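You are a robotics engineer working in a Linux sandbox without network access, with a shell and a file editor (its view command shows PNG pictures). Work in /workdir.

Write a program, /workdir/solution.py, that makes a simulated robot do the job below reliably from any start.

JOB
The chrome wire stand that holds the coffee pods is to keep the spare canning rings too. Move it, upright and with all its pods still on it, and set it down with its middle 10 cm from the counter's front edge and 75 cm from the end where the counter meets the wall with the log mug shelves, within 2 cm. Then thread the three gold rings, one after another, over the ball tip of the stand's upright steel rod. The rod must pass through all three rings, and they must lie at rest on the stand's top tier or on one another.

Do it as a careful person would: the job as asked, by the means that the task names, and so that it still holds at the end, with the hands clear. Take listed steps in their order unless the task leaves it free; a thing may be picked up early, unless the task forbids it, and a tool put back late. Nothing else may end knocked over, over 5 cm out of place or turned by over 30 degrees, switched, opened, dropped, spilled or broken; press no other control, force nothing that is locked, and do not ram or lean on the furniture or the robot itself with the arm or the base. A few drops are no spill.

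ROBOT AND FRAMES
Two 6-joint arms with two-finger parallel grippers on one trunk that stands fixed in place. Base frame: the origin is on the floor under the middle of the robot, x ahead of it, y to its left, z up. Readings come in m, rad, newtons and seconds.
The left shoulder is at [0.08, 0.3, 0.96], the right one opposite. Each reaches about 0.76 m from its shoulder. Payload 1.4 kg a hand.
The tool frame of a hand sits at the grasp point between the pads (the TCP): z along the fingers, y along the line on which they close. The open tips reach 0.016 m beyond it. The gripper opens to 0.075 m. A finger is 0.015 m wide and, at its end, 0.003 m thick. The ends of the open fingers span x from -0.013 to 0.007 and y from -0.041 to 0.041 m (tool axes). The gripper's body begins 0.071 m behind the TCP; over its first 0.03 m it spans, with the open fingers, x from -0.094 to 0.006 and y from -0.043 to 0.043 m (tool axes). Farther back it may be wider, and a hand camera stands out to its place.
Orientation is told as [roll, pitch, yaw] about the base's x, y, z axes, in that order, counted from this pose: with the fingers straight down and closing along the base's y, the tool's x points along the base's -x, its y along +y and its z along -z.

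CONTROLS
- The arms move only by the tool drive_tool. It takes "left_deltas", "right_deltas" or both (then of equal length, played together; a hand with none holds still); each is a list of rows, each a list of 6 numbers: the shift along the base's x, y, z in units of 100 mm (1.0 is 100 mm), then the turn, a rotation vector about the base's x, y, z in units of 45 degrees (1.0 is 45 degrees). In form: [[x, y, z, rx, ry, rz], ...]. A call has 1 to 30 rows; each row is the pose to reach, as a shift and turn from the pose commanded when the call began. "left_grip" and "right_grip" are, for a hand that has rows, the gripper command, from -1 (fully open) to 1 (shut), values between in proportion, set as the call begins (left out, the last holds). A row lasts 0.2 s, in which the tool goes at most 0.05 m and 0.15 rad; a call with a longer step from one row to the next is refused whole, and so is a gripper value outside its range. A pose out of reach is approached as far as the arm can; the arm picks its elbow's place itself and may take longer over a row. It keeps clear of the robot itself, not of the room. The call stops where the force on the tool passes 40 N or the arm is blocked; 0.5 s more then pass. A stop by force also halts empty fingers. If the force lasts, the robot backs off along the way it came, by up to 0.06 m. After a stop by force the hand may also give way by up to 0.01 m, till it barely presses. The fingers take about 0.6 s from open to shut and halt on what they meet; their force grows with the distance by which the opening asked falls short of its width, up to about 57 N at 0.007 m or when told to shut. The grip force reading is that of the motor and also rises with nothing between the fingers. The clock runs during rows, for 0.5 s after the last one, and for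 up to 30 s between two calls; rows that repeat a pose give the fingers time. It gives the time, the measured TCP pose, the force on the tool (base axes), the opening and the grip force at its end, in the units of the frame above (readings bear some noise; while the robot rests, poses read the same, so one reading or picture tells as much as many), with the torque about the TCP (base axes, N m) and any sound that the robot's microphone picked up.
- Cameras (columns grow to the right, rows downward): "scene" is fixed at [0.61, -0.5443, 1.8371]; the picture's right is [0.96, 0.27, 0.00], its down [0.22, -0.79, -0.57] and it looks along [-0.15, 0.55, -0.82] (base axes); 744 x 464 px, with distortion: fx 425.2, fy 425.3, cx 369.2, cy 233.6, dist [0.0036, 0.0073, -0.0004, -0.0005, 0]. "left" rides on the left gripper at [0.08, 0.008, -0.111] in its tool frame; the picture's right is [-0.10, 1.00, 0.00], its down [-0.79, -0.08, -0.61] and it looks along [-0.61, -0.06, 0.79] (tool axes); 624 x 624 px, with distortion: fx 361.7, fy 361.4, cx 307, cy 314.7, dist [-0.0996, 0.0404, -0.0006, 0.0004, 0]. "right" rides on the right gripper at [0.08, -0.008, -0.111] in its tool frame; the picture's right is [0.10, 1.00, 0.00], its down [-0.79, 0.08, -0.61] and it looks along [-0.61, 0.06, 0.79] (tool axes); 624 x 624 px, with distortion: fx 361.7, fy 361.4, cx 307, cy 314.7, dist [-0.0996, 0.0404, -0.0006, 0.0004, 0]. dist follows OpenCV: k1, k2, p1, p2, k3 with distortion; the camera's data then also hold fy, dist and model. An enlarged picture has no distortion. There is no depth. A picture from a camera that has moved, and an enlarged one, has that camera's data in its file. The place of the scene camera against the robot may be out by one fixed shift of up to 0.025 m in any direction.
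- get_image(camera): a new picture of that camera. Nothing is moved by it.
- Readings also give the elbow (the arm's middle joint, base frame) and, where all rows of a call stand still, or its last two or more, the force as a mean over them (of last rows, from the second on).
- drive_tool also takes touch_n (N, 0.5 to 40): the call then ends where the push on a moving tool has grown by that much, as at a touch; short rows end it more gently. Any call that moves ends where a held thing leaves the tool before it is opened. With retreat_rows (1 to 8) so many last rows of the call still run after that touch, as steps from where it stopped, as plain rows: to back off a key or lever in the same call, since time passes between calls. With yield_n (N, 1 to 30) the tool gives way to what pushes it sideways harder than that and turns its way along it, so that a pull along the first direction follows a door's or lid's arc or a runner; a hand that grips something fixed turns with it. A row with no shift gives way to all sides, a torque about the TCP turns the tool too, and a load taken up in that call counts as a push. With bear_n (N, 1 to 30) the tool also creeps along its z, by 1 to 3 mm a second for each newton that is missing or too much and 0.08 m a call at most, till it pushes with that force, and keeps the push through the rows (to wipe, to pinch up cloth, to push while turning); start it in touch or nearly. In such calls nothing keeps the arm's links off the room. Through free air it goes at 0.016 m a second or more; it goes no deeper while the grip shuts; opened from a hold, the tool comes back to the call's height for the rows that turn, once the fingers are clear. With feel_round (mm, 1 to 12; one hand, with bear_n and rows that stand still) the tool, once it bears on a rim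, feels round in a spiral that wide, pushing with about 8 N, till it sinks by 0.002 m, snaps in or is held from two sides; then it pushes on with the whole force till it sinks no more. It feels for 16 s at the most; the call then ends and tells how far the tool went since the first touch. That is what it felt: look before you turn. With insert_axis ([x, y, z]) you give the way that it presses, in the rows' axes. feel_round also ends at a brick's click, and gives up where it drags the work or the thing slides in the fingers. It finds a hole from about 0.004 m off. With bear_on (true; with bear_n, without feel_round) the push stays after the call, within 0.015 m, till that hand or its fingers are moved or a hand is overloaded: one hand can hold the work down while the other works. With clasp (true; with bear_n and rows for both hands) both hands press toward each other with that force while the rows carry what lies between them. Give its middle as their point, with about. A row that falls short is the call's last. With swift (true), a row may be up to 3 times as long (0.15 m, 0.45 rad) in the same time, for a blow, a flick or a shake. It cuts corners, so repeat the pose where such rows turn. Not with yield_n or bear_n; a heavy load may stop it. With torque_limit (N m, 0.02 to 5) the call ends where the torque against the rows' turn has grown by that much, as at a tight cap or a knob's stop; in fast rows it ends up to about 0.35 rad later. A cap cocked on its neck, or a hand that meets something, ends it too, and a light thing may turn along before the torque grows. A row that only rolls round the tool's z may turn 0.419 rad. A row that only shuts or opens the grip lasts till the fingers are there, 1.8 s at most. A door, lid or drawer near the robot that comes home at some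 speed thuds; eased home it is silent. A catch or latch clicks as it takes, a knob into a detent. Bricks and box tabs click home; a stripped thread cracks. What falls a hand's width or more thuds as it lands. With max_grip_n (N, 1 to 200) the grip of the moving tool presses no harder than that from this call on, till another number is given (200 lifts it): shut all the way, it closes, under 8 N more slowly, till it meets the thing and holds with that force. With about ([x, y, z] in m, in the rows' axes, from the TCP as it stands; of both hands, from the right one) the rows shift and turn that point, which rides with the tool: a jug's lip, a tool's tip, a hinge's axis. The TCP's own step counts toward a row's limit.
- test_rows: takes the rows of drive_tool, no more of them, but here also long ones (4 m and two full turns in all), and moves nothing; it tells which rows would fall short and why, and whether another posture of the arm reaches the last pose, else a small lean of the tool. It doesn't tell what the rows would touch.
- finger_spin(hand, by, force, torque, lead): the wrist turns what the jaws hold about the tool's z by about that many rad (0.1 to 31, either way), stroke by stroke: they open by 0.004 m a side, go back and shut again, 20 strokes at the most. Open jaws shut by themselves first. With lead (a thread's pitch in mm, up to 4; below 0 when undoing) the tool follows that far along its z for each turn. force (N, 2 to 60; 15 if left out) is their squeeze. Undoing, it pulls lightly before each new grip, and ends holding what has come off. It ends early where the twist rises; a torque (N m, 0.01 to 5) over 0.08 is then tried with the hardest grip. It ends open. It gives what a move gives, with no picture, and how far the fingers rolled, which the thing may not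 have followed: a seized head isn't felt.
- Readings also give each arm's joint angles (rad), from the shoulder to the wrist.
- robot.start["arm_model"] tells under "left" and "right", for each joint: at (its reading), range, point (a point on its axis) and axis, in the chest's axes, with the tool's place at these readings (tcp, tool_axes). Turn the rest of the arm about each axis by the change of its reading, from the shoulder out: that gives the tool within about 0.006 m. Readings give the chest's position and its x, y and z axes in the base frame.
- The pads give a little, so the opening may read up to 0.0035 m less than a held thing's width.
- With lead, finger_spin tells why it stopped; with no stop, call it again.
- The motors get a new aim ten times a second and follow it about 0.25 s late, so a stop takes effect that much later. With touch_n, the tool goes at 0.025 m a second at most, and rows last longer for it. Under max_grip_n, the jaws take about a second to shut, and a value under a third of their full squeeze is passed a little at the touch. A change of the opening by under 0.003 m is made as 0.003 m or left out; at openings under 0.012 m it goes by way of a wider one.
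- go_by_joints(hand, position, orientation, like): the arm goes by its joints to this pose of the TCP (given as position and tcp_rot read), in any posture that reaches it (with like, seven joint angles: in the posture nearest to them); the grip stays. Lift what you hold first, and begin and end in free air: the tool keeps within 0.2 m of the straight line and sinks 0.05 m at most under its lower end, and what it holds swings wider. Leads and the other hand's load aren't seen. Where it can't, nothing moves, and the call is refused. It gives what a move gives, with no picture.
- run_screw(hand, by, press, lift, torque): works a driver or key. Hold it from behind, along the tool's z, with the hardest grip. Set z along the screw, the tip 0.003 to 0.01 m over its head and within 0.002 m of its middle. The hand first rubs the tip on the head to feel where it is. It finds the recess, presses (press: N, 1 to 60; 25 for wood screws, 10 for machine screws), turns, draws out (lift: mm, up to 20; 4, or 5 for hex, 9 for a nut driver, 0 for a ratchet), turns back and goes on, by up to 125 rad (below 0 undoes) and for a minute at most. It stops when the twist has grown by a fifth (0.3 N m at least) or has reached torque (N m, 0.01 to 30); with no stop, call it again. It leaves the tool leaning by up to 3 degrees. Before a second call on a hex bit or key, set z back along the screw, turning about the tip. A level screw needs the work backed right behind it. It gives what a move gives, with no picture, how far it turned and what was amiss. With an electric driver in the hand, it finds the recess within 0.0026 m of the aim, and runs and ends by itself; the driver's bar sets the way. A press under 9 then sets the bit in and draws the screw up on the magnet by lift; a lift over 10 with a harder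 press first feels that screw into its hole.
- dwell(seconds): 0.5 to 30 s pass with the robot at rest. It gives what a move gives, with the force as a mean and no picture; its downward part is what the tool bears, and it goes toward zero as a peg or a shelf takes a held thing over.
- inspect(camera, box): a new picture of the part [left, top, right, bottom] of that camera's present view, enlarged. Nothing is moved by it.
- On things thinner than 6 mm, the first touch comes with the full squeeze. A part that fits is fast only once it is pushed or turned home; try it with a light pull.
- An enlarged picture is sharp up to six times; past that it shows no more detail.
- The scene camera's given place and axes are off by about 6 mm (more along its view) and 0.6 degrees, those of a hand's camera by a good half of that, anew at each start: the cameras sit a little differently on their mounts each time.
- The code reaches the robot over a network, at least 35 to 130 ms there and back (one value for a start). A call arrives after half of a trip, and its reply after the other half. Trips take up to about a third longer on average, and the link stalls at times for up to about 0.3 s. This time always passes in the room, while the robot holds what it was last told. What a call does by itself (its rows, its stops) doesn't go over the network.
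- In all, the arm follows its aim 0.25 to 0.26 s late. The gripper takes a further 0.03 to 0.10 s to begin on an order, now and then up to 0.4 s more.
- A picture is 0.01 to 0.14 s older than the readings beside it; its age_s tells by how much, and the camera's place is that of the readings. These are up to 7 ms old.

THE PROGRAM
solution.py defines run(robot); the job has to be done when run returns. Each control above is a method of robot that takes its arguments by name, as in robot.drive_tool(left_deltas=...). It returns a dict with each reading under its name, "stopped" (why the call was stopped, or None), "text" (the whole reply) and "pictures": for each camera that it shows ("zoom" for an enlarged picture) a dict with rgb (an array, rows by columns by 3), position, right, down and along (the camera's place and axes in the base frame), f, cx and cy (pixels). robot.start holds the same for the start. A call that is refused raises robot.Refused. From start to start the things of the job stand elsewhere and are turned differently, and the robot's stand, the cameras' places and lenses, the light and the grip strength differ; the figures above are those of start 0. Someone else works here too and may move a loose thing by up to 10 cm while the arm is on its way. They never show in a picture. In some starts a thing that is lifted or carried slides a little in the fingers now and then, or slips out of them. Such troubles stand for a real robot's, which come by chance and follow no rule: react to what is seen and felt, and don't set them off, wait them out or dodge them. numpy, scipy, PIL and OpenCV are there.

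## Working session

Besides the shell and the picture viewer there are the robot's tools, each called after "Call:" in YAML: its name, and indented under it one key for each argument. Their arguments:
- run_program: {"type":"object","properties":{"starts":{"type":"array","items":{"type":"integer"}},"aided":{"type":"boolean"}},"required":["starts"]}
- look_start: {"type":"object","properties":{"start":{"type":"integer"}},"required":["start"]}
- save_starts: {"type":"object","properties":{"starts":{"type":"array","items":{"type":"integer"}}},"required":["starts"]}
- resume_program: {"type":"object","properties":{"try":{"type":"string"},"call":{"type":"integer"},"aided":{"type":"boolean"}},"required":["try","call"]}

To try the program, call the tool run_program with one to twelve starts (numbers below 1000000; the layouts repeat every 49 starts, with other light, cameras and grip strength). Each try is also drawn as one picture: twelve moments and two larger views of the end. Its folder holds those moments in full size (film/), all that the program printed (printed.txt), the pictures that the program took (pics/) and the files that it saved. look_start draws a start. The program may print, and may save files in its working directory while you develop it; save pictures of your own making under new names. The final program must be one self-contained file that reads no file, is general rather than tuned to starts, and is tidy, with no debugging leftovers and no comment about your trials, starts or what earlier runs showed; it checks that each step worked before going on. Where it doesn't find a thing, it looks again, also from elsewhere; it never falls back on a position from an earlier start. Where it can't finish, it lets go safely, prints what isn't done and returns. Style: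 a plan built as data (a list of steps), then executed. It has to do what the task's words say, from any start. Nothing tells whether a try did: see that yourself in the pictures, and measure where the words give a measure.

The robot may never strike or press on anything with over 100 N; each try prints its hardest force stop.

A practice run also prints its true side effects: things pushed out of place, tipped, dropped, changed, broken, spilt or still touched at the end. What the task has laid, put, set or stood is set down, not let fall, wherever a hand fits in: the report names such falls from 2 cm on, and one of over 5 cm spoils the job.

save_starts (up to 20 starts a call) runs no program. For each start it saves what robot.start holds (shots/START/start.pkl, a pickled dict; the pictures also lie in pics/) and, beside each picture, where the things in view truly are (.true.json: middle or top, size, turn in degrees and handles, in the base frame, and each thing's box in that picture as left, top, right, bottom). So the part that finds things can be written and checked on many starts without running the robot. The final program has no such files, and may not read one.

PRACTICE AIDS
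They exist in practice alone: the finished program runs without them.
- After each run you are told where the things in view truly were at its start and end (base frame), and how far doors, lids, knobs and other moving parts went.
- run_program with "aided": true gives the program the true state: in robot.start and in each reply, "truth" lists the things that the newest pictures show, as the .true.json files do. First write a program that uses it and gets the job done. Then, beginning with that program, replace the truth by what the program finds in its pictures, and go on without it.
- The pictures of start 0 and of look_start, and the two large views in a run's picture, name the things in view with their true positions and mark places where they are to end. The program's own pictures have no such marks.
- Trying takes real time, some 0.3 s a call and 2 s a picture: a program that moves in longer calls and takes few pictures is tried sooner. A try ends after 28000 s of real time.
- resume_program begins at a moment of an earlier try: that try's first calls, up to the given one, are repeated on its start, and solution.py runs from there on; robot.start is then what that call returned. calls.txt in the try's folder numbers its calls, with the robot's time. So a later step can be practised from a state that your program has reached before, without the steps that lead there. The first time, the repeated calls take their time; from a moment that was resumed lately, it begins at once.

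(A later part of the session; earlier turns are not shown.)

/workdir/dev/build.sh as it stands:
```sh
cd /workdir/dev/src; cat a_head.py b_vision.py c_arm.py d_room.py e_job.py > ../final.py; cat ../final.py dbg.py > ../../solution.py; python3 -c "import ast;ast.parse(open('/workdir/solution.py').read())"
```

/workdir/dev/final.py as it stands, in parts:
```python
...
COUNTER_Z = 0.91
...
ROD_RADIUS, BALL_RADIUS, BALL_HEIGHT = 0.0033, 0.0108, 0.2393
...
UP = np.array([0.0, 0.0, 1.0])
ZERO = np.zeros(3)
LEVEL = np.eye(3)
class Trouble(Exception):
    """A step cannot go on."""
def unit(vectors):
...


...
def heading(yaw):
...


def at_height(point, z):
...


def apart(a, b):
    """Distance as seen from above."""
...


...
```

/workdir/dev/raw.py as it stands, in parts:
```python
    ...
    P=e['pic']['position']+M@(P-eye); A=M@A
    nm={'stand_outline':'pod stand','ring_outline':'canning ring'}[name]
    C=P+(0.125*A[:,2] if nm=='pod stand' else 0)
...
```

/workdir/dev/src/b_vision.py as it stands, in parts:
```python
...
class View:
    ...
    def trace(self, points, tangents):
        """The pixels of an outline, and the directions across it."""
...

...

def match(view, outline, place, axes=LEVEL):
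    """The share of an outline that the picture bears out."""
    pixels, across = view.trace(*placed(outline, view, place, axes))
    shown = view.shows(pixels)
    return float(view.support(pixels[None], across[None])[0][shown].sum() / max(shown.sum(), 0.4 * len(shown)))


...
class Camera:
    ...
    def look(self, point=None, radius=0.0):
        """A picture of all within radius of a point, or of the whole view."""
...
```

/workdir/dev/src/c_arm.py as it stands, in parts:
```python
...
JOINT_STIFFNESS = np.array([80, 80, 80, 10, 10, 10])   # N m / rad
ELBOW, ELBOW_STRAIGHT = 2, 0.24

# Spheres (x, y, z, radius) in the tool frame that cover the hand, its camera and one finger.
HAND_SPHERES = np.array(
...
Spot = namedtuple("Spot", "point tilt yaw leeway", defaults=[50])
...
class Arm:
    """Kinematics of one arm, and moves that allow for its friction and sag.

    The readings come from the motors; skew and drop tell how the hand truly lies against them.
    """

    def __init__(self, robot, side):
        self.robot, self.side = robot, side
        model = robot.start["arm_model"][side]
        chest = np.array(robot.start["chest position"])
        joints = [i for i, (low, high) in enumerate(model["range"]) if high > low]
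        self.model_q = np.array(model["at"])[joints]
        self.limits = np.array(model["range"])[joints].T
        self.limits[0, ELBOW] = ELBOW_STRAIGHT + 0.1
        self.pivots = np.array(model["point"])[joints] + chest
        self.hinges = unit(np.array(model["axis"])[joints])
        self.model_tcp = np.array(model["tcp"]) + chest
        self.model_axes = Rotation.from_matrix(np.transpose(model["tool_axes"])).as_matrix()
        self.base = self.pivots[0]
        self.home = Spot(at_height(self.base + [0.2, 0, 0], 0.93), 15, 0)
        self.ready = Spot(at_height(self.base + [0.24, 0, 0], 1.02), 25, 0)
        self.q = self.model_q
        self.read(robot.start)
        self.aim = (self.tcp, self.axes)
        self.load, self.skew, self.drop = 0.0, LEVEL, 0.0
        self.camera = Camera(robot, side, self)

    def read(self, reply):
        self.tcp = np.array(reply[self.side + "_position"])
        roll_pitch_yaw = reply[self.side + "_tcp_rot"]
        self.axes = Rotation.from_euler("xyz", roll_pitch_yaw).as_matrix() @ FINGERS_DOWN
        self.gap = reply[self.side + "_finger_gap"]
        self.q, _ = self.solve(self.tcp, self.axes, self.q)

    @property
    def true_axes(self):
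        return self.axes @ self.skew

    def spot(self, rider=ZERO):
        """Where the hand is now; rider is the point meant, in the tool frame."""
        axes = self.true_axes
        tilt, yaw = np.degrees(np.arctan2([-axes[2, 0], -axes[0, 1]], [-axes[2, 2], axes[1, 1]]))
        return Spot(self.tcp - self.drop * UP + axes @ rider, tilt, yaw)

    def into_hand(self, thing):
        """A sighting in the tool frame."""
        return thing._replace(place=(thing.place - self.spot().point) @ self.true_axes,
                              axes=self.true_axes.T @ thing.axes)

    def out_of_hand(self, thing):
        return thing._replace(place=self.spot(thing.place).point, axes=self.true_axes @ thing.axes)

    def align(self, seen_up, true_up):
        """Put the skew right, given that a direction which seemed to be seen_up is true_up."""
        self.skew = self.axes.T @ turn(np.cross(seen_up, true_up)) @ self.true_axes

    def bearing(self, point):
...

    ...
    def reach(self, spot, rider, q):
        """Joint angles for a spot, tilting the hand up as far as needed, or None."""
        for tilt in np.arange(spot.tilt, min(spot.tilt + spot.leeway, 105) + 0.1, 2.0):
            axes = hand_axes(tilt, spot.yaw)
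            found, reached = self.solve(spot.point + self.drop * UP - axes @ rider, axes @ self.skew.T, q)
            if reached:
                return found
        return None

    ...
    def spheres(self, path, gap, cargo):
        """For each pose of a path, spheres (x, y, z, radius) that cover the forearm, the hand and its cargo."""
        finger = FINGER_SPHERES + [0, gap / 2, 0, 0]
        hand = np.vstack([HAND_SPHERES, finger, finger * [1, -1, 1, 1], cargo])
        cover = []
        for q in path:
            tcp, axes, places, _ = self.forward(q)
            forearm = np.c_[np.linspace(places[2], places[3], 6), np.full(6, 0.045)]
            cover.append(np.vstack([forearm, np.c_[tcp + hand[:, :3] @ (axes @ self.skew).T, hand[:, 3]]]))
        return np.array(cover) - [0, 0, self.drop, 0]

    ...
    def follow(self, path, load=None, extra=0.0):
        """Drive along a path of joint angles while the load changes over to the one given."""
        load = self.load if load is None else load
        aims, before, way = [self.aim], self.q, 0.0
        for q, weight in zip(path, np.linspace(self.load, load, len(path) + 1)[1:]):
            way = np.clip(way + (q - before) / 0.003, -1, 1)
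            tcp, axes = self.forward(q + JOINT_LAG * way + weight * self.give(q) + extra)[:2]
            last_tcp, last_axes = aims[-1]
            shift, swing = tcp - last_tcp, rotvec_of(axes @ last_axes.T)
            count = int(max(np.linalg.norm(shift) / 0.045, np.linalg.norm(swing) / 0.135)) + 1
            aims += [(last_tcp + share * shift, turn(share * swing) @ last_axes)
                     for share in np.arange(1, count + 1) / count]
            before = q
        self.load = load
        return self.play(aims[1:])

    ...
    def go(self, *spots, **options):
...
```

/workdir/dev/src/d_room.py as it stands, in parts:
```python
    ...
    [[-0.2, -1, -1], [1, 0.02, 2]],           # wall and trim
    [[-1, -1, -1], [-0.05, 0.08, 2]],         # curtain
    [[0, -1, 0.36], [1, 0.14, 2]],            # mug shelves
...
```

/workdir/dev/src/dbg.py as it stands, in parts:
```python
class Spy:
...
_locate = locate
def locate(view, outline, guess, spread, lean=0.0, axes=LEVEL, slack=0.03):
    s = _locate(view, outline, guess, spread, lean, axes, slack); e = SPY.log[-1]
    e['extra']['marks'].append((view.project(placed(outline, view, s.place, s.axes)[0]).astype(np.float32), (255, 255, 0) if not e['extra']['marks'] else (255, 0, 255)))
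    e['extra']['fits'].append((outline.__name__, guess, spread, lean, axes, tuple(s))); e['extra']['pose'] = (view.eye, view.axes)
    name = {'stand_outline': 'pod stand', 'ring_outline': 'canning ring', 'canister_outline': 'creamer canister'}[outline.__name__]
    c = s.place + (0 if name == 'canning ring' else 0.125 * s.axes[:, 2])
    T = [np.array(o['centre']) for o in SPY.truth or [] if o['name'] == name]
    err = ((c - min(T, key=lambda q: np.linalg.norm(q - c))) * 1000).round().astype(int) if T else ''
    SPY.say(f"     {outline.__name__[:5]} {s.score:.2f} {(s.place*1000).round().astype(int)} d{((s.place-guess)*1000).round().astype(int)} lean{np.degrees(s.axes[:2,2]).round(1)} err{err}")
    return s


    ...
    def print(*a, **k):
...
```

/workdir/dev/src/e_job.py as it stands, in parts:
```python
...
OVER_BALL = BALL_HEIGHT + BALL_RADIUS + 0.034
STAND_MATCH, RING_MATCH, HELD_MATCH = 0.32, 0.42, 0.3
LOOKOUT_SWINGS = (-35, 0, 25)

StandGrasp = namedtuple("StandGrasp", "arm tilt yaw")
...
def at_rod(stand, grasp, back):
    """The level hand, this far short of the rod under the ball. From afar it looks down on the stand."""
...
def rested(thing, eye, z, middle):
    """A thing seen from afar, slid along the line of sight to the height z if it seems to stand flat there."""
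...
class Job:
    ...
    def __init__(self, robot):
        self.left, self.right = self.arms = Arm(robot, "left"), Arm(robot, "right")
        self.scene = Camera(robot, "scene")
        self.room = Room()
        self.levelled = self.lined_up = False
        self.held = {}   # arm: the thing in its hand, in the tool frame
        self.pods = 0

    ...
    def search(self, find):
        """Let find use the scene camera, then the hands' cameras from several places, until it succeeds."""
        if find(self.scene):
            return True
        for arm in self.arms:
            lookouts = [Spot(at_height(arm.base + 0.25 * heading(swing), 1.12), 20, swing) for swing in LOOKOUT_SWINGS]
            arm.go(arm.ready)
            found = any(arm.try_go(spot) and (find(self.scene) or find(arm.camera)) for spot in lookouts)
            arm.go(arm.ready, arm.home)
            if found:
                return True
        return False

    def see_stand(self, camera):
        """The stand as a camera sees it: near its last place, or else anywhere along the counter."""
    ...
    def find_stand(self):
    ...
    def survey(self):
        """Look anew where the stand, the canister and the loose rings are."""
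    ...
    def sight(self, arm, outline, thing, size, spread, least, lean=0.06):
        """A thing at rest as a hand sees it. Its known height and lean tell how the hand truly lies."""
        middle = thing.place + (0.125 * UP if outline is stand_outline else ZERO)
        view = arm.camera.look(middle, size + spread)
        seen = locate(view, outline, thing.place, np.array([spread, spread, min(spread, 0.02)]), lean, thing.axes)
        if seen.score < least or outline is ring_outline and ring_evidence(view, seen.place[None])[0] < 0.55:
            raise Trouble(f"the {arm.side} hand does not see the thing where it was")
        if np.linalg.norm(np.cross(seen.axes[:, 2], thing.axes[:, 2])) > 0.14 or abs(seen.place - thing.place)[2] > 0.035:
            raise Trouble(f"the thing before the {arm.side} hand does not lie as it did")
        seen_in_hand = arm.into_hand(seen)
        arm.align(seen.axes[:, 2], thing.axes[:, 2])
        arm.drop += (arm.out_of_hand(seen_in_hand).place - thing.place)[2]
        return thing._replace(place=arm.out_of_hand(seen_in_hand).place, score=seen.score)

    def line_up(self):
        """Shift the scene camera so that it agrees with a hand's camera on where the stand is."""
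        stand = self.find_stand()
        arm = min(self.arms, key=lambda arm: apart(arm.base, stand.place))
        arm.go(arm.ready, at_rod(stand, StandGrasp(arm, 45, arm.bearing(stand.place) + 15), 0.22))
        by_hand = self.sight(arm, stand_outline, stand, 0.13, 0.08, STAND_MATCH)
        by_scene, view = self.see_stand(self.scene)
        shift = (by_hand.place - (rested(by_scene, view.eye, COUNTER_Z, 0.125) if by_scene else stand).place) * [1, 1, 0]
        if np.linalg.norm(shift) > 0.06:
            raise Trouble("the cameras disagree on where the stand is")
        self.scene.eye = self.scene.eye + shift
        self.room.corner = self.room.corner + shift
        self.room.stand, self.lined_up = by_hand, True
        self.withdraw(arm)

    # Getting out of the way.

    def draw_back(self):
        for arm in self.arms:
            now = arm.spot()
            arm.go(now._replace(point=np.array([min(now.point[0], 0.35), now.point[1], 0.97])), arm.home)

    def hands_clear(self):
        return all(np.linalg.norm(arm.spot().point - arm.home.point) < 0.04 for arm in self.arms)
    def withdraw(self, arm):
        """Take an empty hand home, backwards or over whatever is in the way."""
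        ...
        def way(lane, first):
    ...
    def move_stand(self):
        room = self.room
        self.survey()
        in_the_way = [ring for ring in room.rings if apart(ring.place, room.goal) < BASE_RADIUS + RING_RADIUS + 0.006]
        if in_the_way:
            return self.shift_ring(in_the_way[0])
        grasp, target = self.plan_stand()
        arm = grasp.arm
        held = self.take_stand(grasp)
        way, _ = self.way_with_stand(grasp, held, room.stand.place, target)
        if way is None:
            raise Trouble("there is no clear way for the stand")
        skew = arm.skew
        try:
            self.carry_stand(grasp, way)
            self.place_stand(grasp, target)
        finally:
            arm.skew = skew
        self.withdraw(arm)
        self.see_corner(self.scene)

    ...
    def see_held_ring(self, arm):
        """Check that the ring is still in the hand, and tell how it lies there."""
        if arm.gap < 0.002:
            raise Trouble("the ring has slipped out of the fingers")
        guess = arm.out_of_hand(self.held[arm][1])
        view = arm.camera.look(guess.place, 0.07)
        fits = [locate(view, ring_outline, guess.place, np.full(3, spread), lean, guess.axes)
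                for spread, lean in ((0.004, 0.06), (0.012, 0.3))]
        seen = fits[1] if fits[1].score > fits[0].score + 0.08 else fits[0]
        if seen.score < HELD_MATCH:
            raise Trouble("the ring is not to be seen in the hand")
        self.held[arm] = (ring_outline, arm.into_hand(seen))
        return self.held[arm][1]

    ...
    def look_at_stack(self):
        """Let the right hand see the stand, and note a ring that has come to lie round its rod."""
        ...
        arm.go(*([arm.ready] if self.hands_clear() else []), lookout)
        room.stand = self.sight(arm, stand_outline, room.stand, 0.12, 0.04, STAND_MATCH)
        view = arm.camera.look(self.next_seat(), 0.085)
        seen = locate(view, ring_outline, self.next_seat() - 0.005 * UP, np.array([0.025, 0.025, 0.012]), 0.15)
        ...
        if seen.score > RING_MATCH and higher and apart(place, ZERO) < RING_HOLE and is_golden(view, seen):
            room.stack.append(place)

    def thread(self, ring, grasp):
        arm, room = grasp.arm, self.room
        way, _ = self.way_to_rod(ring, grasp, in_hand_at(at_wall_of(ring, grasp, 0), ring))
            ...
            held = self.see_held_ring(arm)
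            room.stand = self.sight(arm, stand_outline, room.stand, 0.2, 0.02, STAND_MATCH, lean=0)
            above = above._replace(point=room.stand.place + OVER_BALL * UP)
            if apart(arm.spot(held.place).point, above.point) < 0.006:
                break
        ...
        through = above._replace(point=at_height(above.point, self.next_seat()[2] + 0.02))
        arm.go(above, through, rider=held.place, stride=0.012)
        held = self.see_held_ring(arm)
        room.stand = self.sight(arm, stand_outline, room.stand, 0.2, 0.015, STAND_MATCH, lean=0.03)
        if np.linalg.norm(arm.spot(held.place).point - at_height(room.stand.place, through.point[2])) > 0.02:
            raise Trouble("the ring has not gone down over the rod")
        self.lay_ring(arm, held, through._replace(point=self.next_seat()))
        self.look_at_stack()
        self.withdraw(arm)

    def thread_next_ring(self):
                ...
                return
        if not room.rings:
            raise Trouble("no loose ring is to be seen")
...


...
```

View /workdir/dev/m.png

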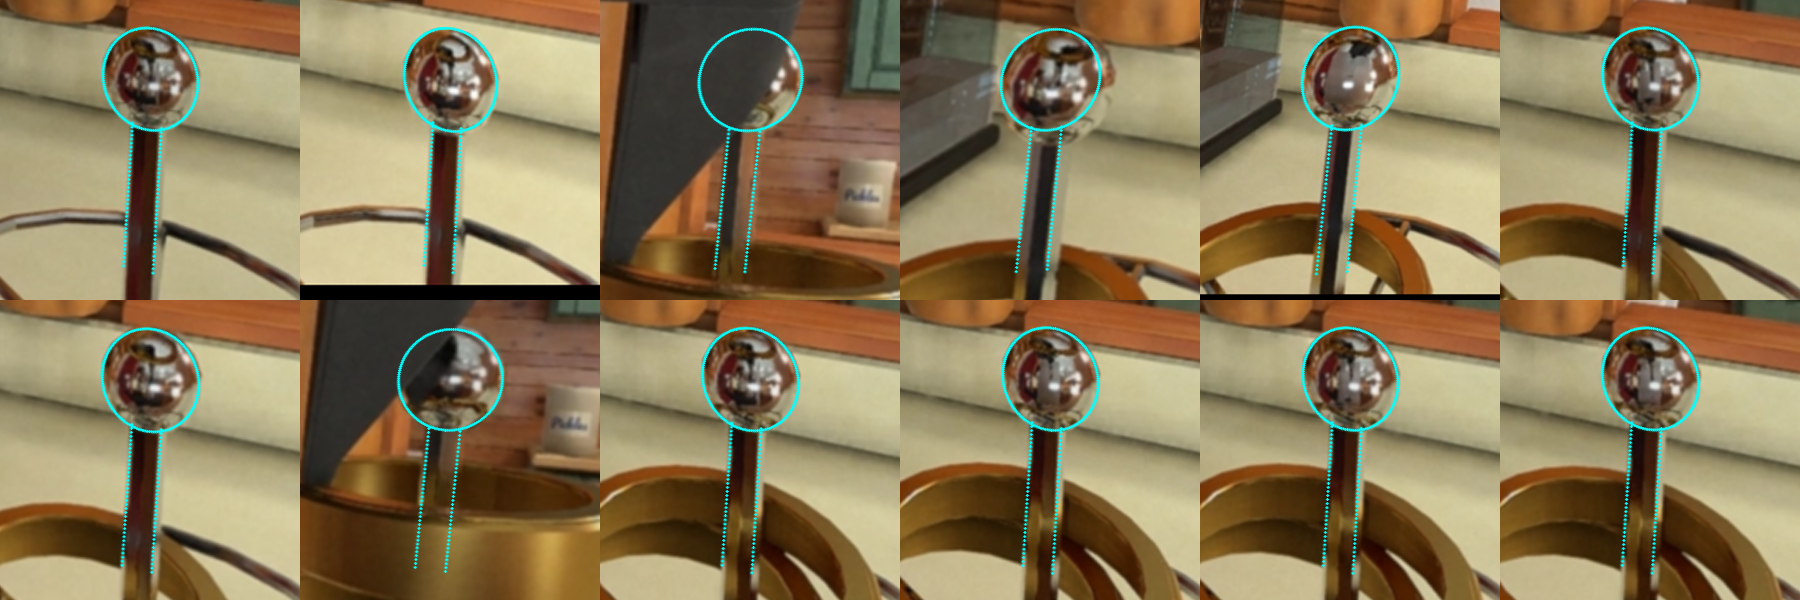

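```bash
cd /workdir; python3 - <<'E'
def sub(p,*pairs):
    s=open(p).read()
    for a,b in pairs:
        if isinstance(a,tuple):
            i=s.index(a[0]); j=s.index(a[1],i); s=s[:i]+b+s[j:]
        else:
            assert s.count(a)==1,(a,s.count(a)); s=s.replace(a,b)
    open(p,'w').write(s)
open('dev/sub.py','w').write('''def sub(p,*pairs):
    p='/workdir/dev/src/'+p; s=open(p).read()
    for a,b in pairs:
        if isinstance(a,tuple):
            i=s.index(a[0]); j=s.index(a[1],i); s=s[:i]+b+s[j:]
        else:
            assert s.count(a)==1,(a,s.count(a)); s=s.replace(a,b)
    open(p,'w').write(s)
''')
sub('dev/src/c_arm.py',
("ELBOW, ELBOW_STRAIGHT = 2, 0.24\n","ELBOW, ELBOW_STRAIGHT = 2, 0.24\nELBOW_PACE = 0.06   # the share of its bend by which the elbow can stretch in a row without trailing\n"),
("skew and drop tell how","skew and shift tell how"),
(("        self.base = self.pivots[0]","        self.q = self.model_q"),""),
("self.load, self.skew, self.drop = 0.0, LEVEL, 0.0","self.load, self.skew, self.shift = 0.0, LEVEL, ZERO"),
("    @property\n    def true_axes",'''    @property
    def base(self):
        return self.pivots[0] + self.shift

    @property
    def home(self):
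        return Spot(at_height(self.base + [0.2, 0, 0], 0.93), 15, 0)

    @property
    def ready(self):
        return Spot(at_height(self.base + [0.24, 0, 0], 1.02), 25, 0)

    @property
    def true_axes'''),
("self.tcp - self.drop * UP + axes @ rider","self.tcp + self.shift + axes @ rider"),
("spot.point + self.drop * UP - axes @ rider","spot.point - self.shift - axes @ rider"),
("np.array(cover) - [0, 0, self.drop, 0]","np.array(cover) + np.r_[self.shift, 0]"),
('''        load = self.load if load is None else load
''','''        load = self.load if load is None else load
        path = [q for a, b in zip([self.q, *path], path)
                for q in np.linspace(a, b, 2 + int(max(a[ELBOW] / b[ELBOW] - 1, 0) / ELBOW_PACE))[1:]]
'''),
)
sub('dev/src/d_room.py',("[-0.05, 0.08, 2]],         # curtain","[-0.08, 0.1, 2]],          # curtain"))
sub('dev/src/e_job.py',
("LOOKOUT_SWINGS = (-35, 0, 25)\n",""),
('''            lookouts = [Spot(at_height(arm.base + 0.25 * heading(swing), 1.12), 20, swing) for swing in LOOKOUT_SWINGS]
''','''            inward = -np.sign(arm.base[1])
            lookouts = [Spot(at_height(arm.base + 0.25 * heading(swing), 1.12), 20, swing) for swing in (35 * inward, 0)]
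'''),
('''        arm.drop += (arm.out_of_hand(seen_in_hand).place - thing.place)[2]
''','''        arm.shift = arm.shift + (thing.place - arm.out_of_hand(seen_in_hand).place) * UP
'''),
(("    def line_up(self):","    # Getting out of the way."),'''    def orient(self, arm, size, spread, lean=0.06):
        """Let a hand tell from the stand how it lies against the room."""
        stand = self.room.stand
        arm.shift = arm.shift + stand.place - self.sight(arm, stand_outline, stand, size, spread, STAND_MATCH, lean).place

    def orient_by_ball(self, arm):
        """The same from close over the stand. The ball mirrors its surroundings, so only its direction counts."""
        foot = self.room.stand.place
        view = arm.camera.look(foot + (BALL_HEIGHT - 0.015) * UP, 0.05)
        seen = locate(view, tip_outline, foot, np.full(3, 0.018))
        expected, found = (place + BALL_HEIGHT * UP - view.eye for place in (foot, seen.place))
        miss = expected - unit(found) * np.linalg.norm(expected)
        if seen.score < TIP_MATCH or np.linalg.norm(miss) > 0.02:
            raise Trouble("the ball is not where it was")
        arm.shift = arm.shift + miss

    def line_up(self):
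        """Bring the arms into line with the scene camera, by a hand's look at the stand."""
        stand = self.find_stand()
        arm = min(self.arms, key=lambda arm: apart(arm.base, stand.place))
        arm.go(arm.ready, at_rod(stand, StandGrasp(arm, 45, arm.bearing(stand.place) + 15), 0.22))
        by_hand = self.sight(arm, stand_outline, stand, 0.13, 0.08, STAND_MATCH)
        by_scene, view = self.see_stand(self.scene)
        self.room.stand = rested(by_scene, view.eye, COUNTER_Z, 0.125) if by_scene else stand
        if apart(self.room.stand.place, by_hand.place) > 0.06:
            raise Trouble("the cameras disagree on where the stand is")
        self.left.shift = self.right.shift = arm.shift + self.room.stand.place - by_hand.place
        self.lined_up = True
        self.withdraw(arm)

'''),
("STAND_MATCH, RING_MATCH, HELD_MATCH = 0.32, 0.42, 0.3","STAND_MATCH, TIP_MATCH, RING_MATCH, HELD_MATCH = 0.32, 0.36, 0.42, 0.3"),
("        room.stand = self.sight(arm, stand_outline, room.stand, 0.12, 0.04, STAND_MATCH)\n","        self.orient(arm, 0.12, 0.025)\n"),
("            room.stack.append(place)\n","            room.stack.append(place)\n        self.stack_seen = True\n        self.withdraw(arm)\n"),
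("self.levelled = self.lined_up = False","self.levelled = self.lined_up = self.stack_seen = False"),
('''            room.stand = self.sight(arm, stand_outline, room.stand, 0.2, 0.02, STAND_MATCH, lean=0)
            above = above._replace(point=room.stand.place + OVER_BALL * UP)
''','''            self.orient_by_ball(arm)
'''),
("        arm.go(above, through,","        self.stack_seen = False\n        arm.go(above, through,"),
("        room.stand = self.sight(arm, stand_outline, room.stand, 0.2, 0.015, STAND_MATCH, lean=0.03)\n","        self.orient(arm, 0.2, 0.012, 0.03)\n"),
("at_height(room.stand.place, through.point[2])) > 0.02","through.point) > 0.02"),
("        self.look_at_stack()\n        self.withdraw(arm)\n","        self.look_at_stack()\n"),
(("        self.survey()\n        if len(room.rings) + len(room.stack) <","        if not room.rings:"),'''        if not self.stack_seen:
            self.find_stand()
            return self.look_at_stack()
        self.survey()
'''),
("for spread, lean in ((0.004, 0.06), (0.012, 0.3))]","for spread, lean in ((0.004, 0.06), (0.008, 0.25))]"),
)
sub('dev/src/dbg.py',
("axes=LEVEL, slack=0.03):\n    s = _locate(view, outline, guess, spread, lean, axes, slack)","axes=LEVEL):\n    s = _locate(view, outline, guess, spread, lean, axes)"),
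("{'stand_outline': 'pod stand',","{'stand_outline': 'pod stand', 'tip_outline': 'pod stand',"),
) if False else None
s=open('dev/src/dbg.py').read()
s=s.replace("axes=LEVEL, slack=0.03):\n    s = _locate(view, outline, guess, spread, lean, axes, slack)","axes=LEVEL):\n    s = _locate(view, outline, guess, spread, lean, axes)").replace("{'stand_outline': 'pod stand',","{'stand_outline': 'pod stand', 'tip_outline': 'pod stand',")
open('dev/src/dbg.py','w').write(s)
E
sed -i "s/nm={'stand_outline':'pod stand',/nm={'tip_outline':'pod stand','stand_outline':'pod stand',/" dev/raw.py
cat > dev/tr.sh <<'E'
#!/bin/sh
# compact trace: joins fit lines to their picture, leaves out scene surveys
python3 - "$@" <<'P'
import sys,re
L=open('/workdir/runs/'+sys.argv[1]+'/trace.txt').read().split('\n'); a=int(sys.argv[2]) if len(sys.argv)>2 else 0; b=int(sys.argv[3]) if len(sys.argv)>3 else 9999
out=[]
for l in L:
    if l.startswith('     '): out[-1]+=' |'+re.sub(r' +',' ',l)
    else: out.append(l)
n=0
for l in out:
    m=re.match(r'\[(\d+)\]',l); n=int(m.group(1)) if m else n
    if not a<=n<=b: continue
    if len(sys.argv)<5 and re.search(r'PIC \d+ scene (see_rings|find|level|see_stand)',l) and '[(' not in l: continue
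    print(re.sub(r' +',' ',l).replace('[ ','[').replace("('canni', ","(R").replace("('pod s', ","(S")[:230])
P
E
chmod +x dev/tr.sh; sh dev/build.sh
```

```text
(no output)
```

Call:
run_program:
  starts: [0,1,2,3]
  aided: true

```text
start 0: the program ran to its end; ended at 236 s after 145 calls; force stops 0; side effects: none; picture: runs/012_start0/film.png
truly, at the start (base frame, m): pod stand middle [0.65, 0.38, 1.035], turned 0.0 degrees; canning ring middle [0.494, 0.154, 0.917], turned 71.0 degrees; canning ring middle [0.575, -0.071, 0.917], turned 80.0 degrees; canning ring middle [0.563, -0.345, 0.917], turned -78.0 degrees; coffee pod middle [0.619, 0.348, 0.94], turned 0.0 degrees; coffee pod middle [0.618, 0.411, 0.94], turned 0.0 degrees; coffee pod middle [0.682, 0.349, 0.94], turned 0.0 degrees; coffee cabinet right drawer middle [0.667, -0.274, 0.742], slid to 0.0 (shut 0.0, open 0.384); coffee pod middle [0.681, 0.412, 0.94], turned 0.0 degrees; coffee cabinet left drawer middle [0.667, 0.242, 0.742], slid to 0.0 (shut 0.0, open 0.384); back door lever middle [0.298, 0.631, 0.98], turned to -0.0 degrees (shut 0.0, open 45.0); creamer canister middle [0.715, 0.03, 1.035], turned -25.0 degrees
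truly, at the end (base frame, m): pod stand middle [0.544, -0.196, 1.035], turned -58.0 degrees; canning ring middle [0.55, -0.197, 1.116], turned 32.0 degrees; canning ring middle [0.544, -0.2, 1.086], turned 81.0 degrees; canning ring middle [0.548, -0.197, 1.101], turned -60.0 degrees; coffee pod middle [0.5, -0.187, 0.94], turned -58.0 degrees; coffee pod middle [0.534, -0.24, 0.94], turned -58.0 degrees; coffee pod middle [0.554, -0.152, 0.94], turned -58.0 degrees; back door lever middle [0.298, 0.631, 0.98], turned to -0.0 degrees (shut 0.0, open 45.0); coffee pod middle [0.588, -0.206, 0.94], turned -58.0 degrees; red door curtain middle [0.005, 0.472, 1.195], turned to 0.0 degrees (shut 0.0, open 80.0); back door middle [-0.015, 0.631, 0.861], turned to 0.0 degrees (shut 0.0, open 100.0)
truly, parts that move: coffee cabinet right drawer slides from 0 (shut) to 384 (open) mm: 0 at the start, 0 to 0 on the way, 0 at the end; coffee cabinet left drawer slides from 0 (shut) to 384 (open) mm: 0 at the start, 0 to 0 on the way, 0 at the end; back door lever turns from 0 (shut) to 45 (open) degrees: -0 at the start, -0 to -0 on the way, -0 at the end; red door curtain turns from 0 (shut) to 80 (open) degrees: 0 at the start, 0 to 0 on the way, 0 at the end; back door turns from 0 (shut) to 100 (open) degrees: 0 at the start, 0 to 0 on the way, 0 at the end; coffee maker lid turns from 0 (shut) to 75 (open) degrees: 54.9 at the start, 54.9 to 54.9 on the way, 54.9 at the end; pendant light switch turns from -25 (shut) to 25 (open) degrees: 25 at the start, 25 to 25 on the way, 25 at the end; ceiling light switch turns from -25 (shut) to 25 (open) degrees: -25 at the start, -25 to -25 on the way, -25 at the end
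Done: the stand is at its new place with the three rings on its rod.

start 1: the program ran to its end; ended at 306 s after 182 calls; force stops 0; side effects: none; picture: runs/012_start1/film.png
truly, at the start (base frame, m): pod stand middle [0.653, 0.334, 1.035], turned 94.0 degrees; canning ring middle [0.502, 0.201, 0.917], turned 43.0 degrees; canning ring middle [0.562, 0.034, 0.917], turned -24.0 degrees; canning ring middle [0.61, -0.302, 0.917], turned -162.0 degrees; coffee pod middle [0.619, 0.363, 0.94], turned 94.0 degrees; coffee pod middle [0.687, 0.305, 0.94], turned 94.0 degrees; coffee pod middle [0.682, 0.368, 0.94], turned 94.0 degrees; coffee cabinet left drawer middle [0.667, 0.292, 0.742], slid to 0.0 (shut 0.0, open 0.384); coffee cabinet right drawer middle [0.667, -0.224, 0.742], slid to 0.0 (shut 0.0, open 0.384); back door lever middle [0.298, 0.681, 0.98], turned to -0.0 degrees (shut 0.0, open 45.0); creamer canister middle [0.715, 0.08, 1.035], turned -25.0 degrees
truly, at the end (base frame, m): pod stand middle [0.547, -0.15, 1.035], turned 33.0 degrees; canning ring middle [0.559, -0.148, 1.116], turned -16.0 degrees; canning ring middle [0.556, -0.148, 1.101], turned -48.0 degrees; canning ring middle [0.55, -0.15, 1.086], turned -144.0 degrees; coffee pod middle [0.502, -0.142, 0.94], turned 33.0 degrees; coffee pod middle [0.538, -0.194, 0.94], turned 33.0 degrees; coffee pod middle [0.555, -0.106, 0.94], turned 33.0 degrees; coffee pod middle [0.591, -0.158, 0.94], turned 33.0 degrees; back door lever middle [0.298, 0.681, 0.98], turned to -0.0 degrees (shut 0.0, open 45.0); red door curtain middle [0.005, 0.522, 1.195], turned to 0.0 degrees (shut 0.0, open 80.0); coffee cabinet left drawer middle [0.667, 0.292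, 0.742], slid to 0.0 (shut 0.0, open 0.384)
truly, parts that move: coffee cabinet left drawer slides from 0 (shut) to 384 (open) mm: 0 at the start, 0 to 0 on the way, 0 at the end; coffee cabinet right drawer slides from 0 (shut) to 384 (open) mm: 0 at the start, 0 to 0 on the way, 0 at the end; back door lever turns from 0 (shut) to 45 (open) degrees: -0 at the start, -0 to -0 on the way, -0 at the end; red door curtain turns from 0 (shut) to 80 (open) degrees: 0 at the start, 0 to 0 on the way, 0 at the end; coffee maker lid turns from 0 (shut) to 75 (open) degrees: 54.9 at the start, 54.9 to 54.9 on the way, 54.9 at the end; pod coffee maker small cup button slides from 0 (shut) to 3 (open) mm: -0 at the start, -0 to -0 on the way, -0 at the end; pendant light switch turns from -25 (shut) to 25 (open) degrees: 25 at the start, 25 to 25 on the way, 25 at the end; ceiling light switch turns from -25 (shut) to 25 (open) degrees: -25 at the start, -25 to -25 on the way, -25 at the end
thread ring 3: the ring has been moved
Done: the stand is at its new place with the three rings on its rod.

start 2: the program ran to its end; ended at 260 s after 173 calls; force stops 0; side effects: none; picture: runs/012_start2/film.png
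truly, at the start (base frame, m): pod stand middle [0.638, 0.305, 1.035], turned 94.0 degrees; canning ring middle [0.531, 0.133, 0.917], turned 158.0 degrees; canning ring middle [0.601, 0.017, 0.917], turned 168.0 degrees; canning ring middle [0.587, -0.454, 0.917], turned -52.0 degrees; coffee pod middle [0.604, 0.334, 0.94], turned 94.0 degrees; coffee pod middle [0.609, 0.271, 0.94], turned 94.0 degrees; coffee pod middle [0.667, 0.339, 0.94], turned 94.0 degrees; coffee pod middle [0.672, 0.276, 0.94], turned 94.0 degrees; coffee cabinet right drawer middle [0.667, -0.274, 0.742], slid to 0.0 (shut 0.0, open 0.384); coffee cabinet left drawer middle [0.667, 0.242, 0.742], slid to 0.0 (shut 0.0, open 0.384); back door lever middle [0.298, 0.631, 0.98], turned to -0.0 degrees (shut 0.0, open 45.0); creamer canister middle [0.715, 0.03, 1.035], turned -25.0 degrees
truly, at the end (base frame, m): pod stand middle [0.548, -0.201, 1.035], turned 43.0 degrees; canning ring middle [0.555, -0.202, 1.116], turned 127.0 degrees; canning ring middle [0.551, -0.202, 1.086], turned 142.0 degrees; canning ring middle [0.555, -0.2, 1.101], turned -22.0 degrees; coffee pod middle [0.503, -0.2, 0.94], turned 43.0 degrees; coffee pod middle [0.547, -0.246, 0.94], turned 43.0 degrees; coffee pod middle [0.549, -0.156, 0.94], turned 43.0 degrees; back door lever middle [0.298, 0.631, 0.98], turned to -0.0 degrees (shut 0.0, open 45.0); coffee pod middle [0.593, -0.202, 0.94], turned 43.0 degrees; red door curtain middle [0.005, 0.472, 1.195], turned to 0.0 degrees (shut 0.0, open 80.0); back door middle [-0.015, 0.631, 0.861], turned to 0.0 degrees (shut 0.0, open 100.0)
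truly, parts that move: coffee cabinet right drawer slides from 0 (shut) to 384 (open) mm: 0 at the start, 0 to 0 on the way, 0 at the end; coffee cabinet left drawer slides from 0 (shut) to 384 (open) mm: 0 at the start, 0 to 0 on the way, 0 at the end; back door lever turns from 0 (shut) to 45 (open) degrees: -0 at the start, -0 to -0 on the way, -0 at the end; red door curtain turns from 0 (shut) to 80 (open) degrees: 0 at the start, 0 to 0 on the way, 0 at the end; back door turns from 0 (shut) to 100 (open) degrees: 0 at the start, 0 to 0 on the way, 0 at the end; coffee maker lid turns from 0 (shut) to 75 (open) degrees: 54.9 at the start, 54.9 to 54.9 on the way, 54.9 at the end; pod coffee maker small cup button slides from 0 (shut) to 3 (open) mm: -0 at the start, -0 to -0 on the way, -0 at the end; pendant light switch turns from -25 (shut) to 25 (open) degrees: 25 at the start, 25 to 25 on the way, 25 at the end
Done: the stand is at its new place with the three rings on its rod.

start 3: the program ran to its end; ended at 405 s after 244 calls; force stops 0; side effects: none; picture: runs/012_start3/film.png
truly, at the start (base frame, m): pod stand middle [0.69, 0.477, 1.035], turned 83.0 degrees; canning ring middle [0.614, 0.258, 0.917], turned 111.0 degrees; canning ring middle [0.646, 0.029, 0.917], turned 154.0 degrees; canning ring middle [0.693, -0.302, 0.917], turned 165.0 degrees; coffee pod middle [0.655, 0.449, 0.94], turned 83.0 degrees; coffee pod middle [0.662, 0.512, 0.94], turned 83.0 degrees; coffee cabinet left drawer middle [0.717, 0.292, 0.742], slid to 0.0 (shut 0.0, open 0.384); coffee pod middle [0.718, 0.442, 0.94], turned 83.0 degrees; coffee cabinet right drawer middle [0.717, -0.224, 0.742], slid to 0.0 (shut 0.0, open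 0.384); coffee pod middle [0.725, 0.505, 0.94], turned 83.0 degrees; back door lever middle [0.348, 0.681, 0.98], turned to -0.0 degrees (shut 0.0, open 45.0)
truly, at the end (base frame, m): pod stand middle [0.599, -0.146, 1.035], turned 14.0 degrees; canning ring middle [0.608, -0.146, 1.116], turned 67.0 degrees; canning ring middle [0.601, -0.149, 1.101], turned 125.0 degrees; canning ring middle [0.603, -0.143, 1.086], turned 175.0 degrees; coffee pod middle [0.577, -0.185, 0.94], turned 14.0 degrees; coffee pod middle [0.56, -0.124, 0.94], turned 14.0 degrees; back door lever middle [0.348, 0.681, 0.98], turned to -0.0 degrees (shut 0.0, open 45.0); red door curtain middle [0.055, 0.522, 1.195], turned to 0.0 degrees (shut 0.0, open 80.0); coffee pod middle [0.638, -0.168, 0.94], turned 14.0 degrees; coffee pod middle [0.621, -0.107, 0.94], turned 14.0 degrees; back door middle [0.035, 0.681, 0.861], turned to 0.0 degrees (shut 0.0, open 100.0)
truly, parts that move: coffee cabinet left drawer slides from 0 (shut) to 384 (open) mm: 0 at the start, 0 to 0 on the way, 0 at the end; coffee cabinet right drawer slides from 0 (shut) to 384 (open) mm: 0 at the start, 0 to 0 on the way, 0 at the end; back door lever turns from 0 (shut) to 45 (open) degrees: -0 at the start, -0 to -0 on the way, -0 at the end; red door curtain turns from 0 (shut) to 80 (open) degrees: 0 at the start, 0 to 0 on the way, 0 at the end; back door turns from 0 (shut) to 100 (open) degrees: 0 at the start, 0 to 0 on the way, 0 at the end; coffee maker lid turns from 0 (shut) to 75 (open) degrees: 54.9 at the start, 54.9 to 54.9 on the way, 54.9 at the end; ceiling light switch turns from -25 (shut) to 25 (open) degrees: -25 at the start, -25 to -25 on the way, -25 at the end; pod coffee maker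 small cup button slides from 0 (shut) to 3 (open) mm: -0 at the start, -0 to -0 on the way, -0 at the end
Done: the stand is at its new place with the three rings on its rod.
```

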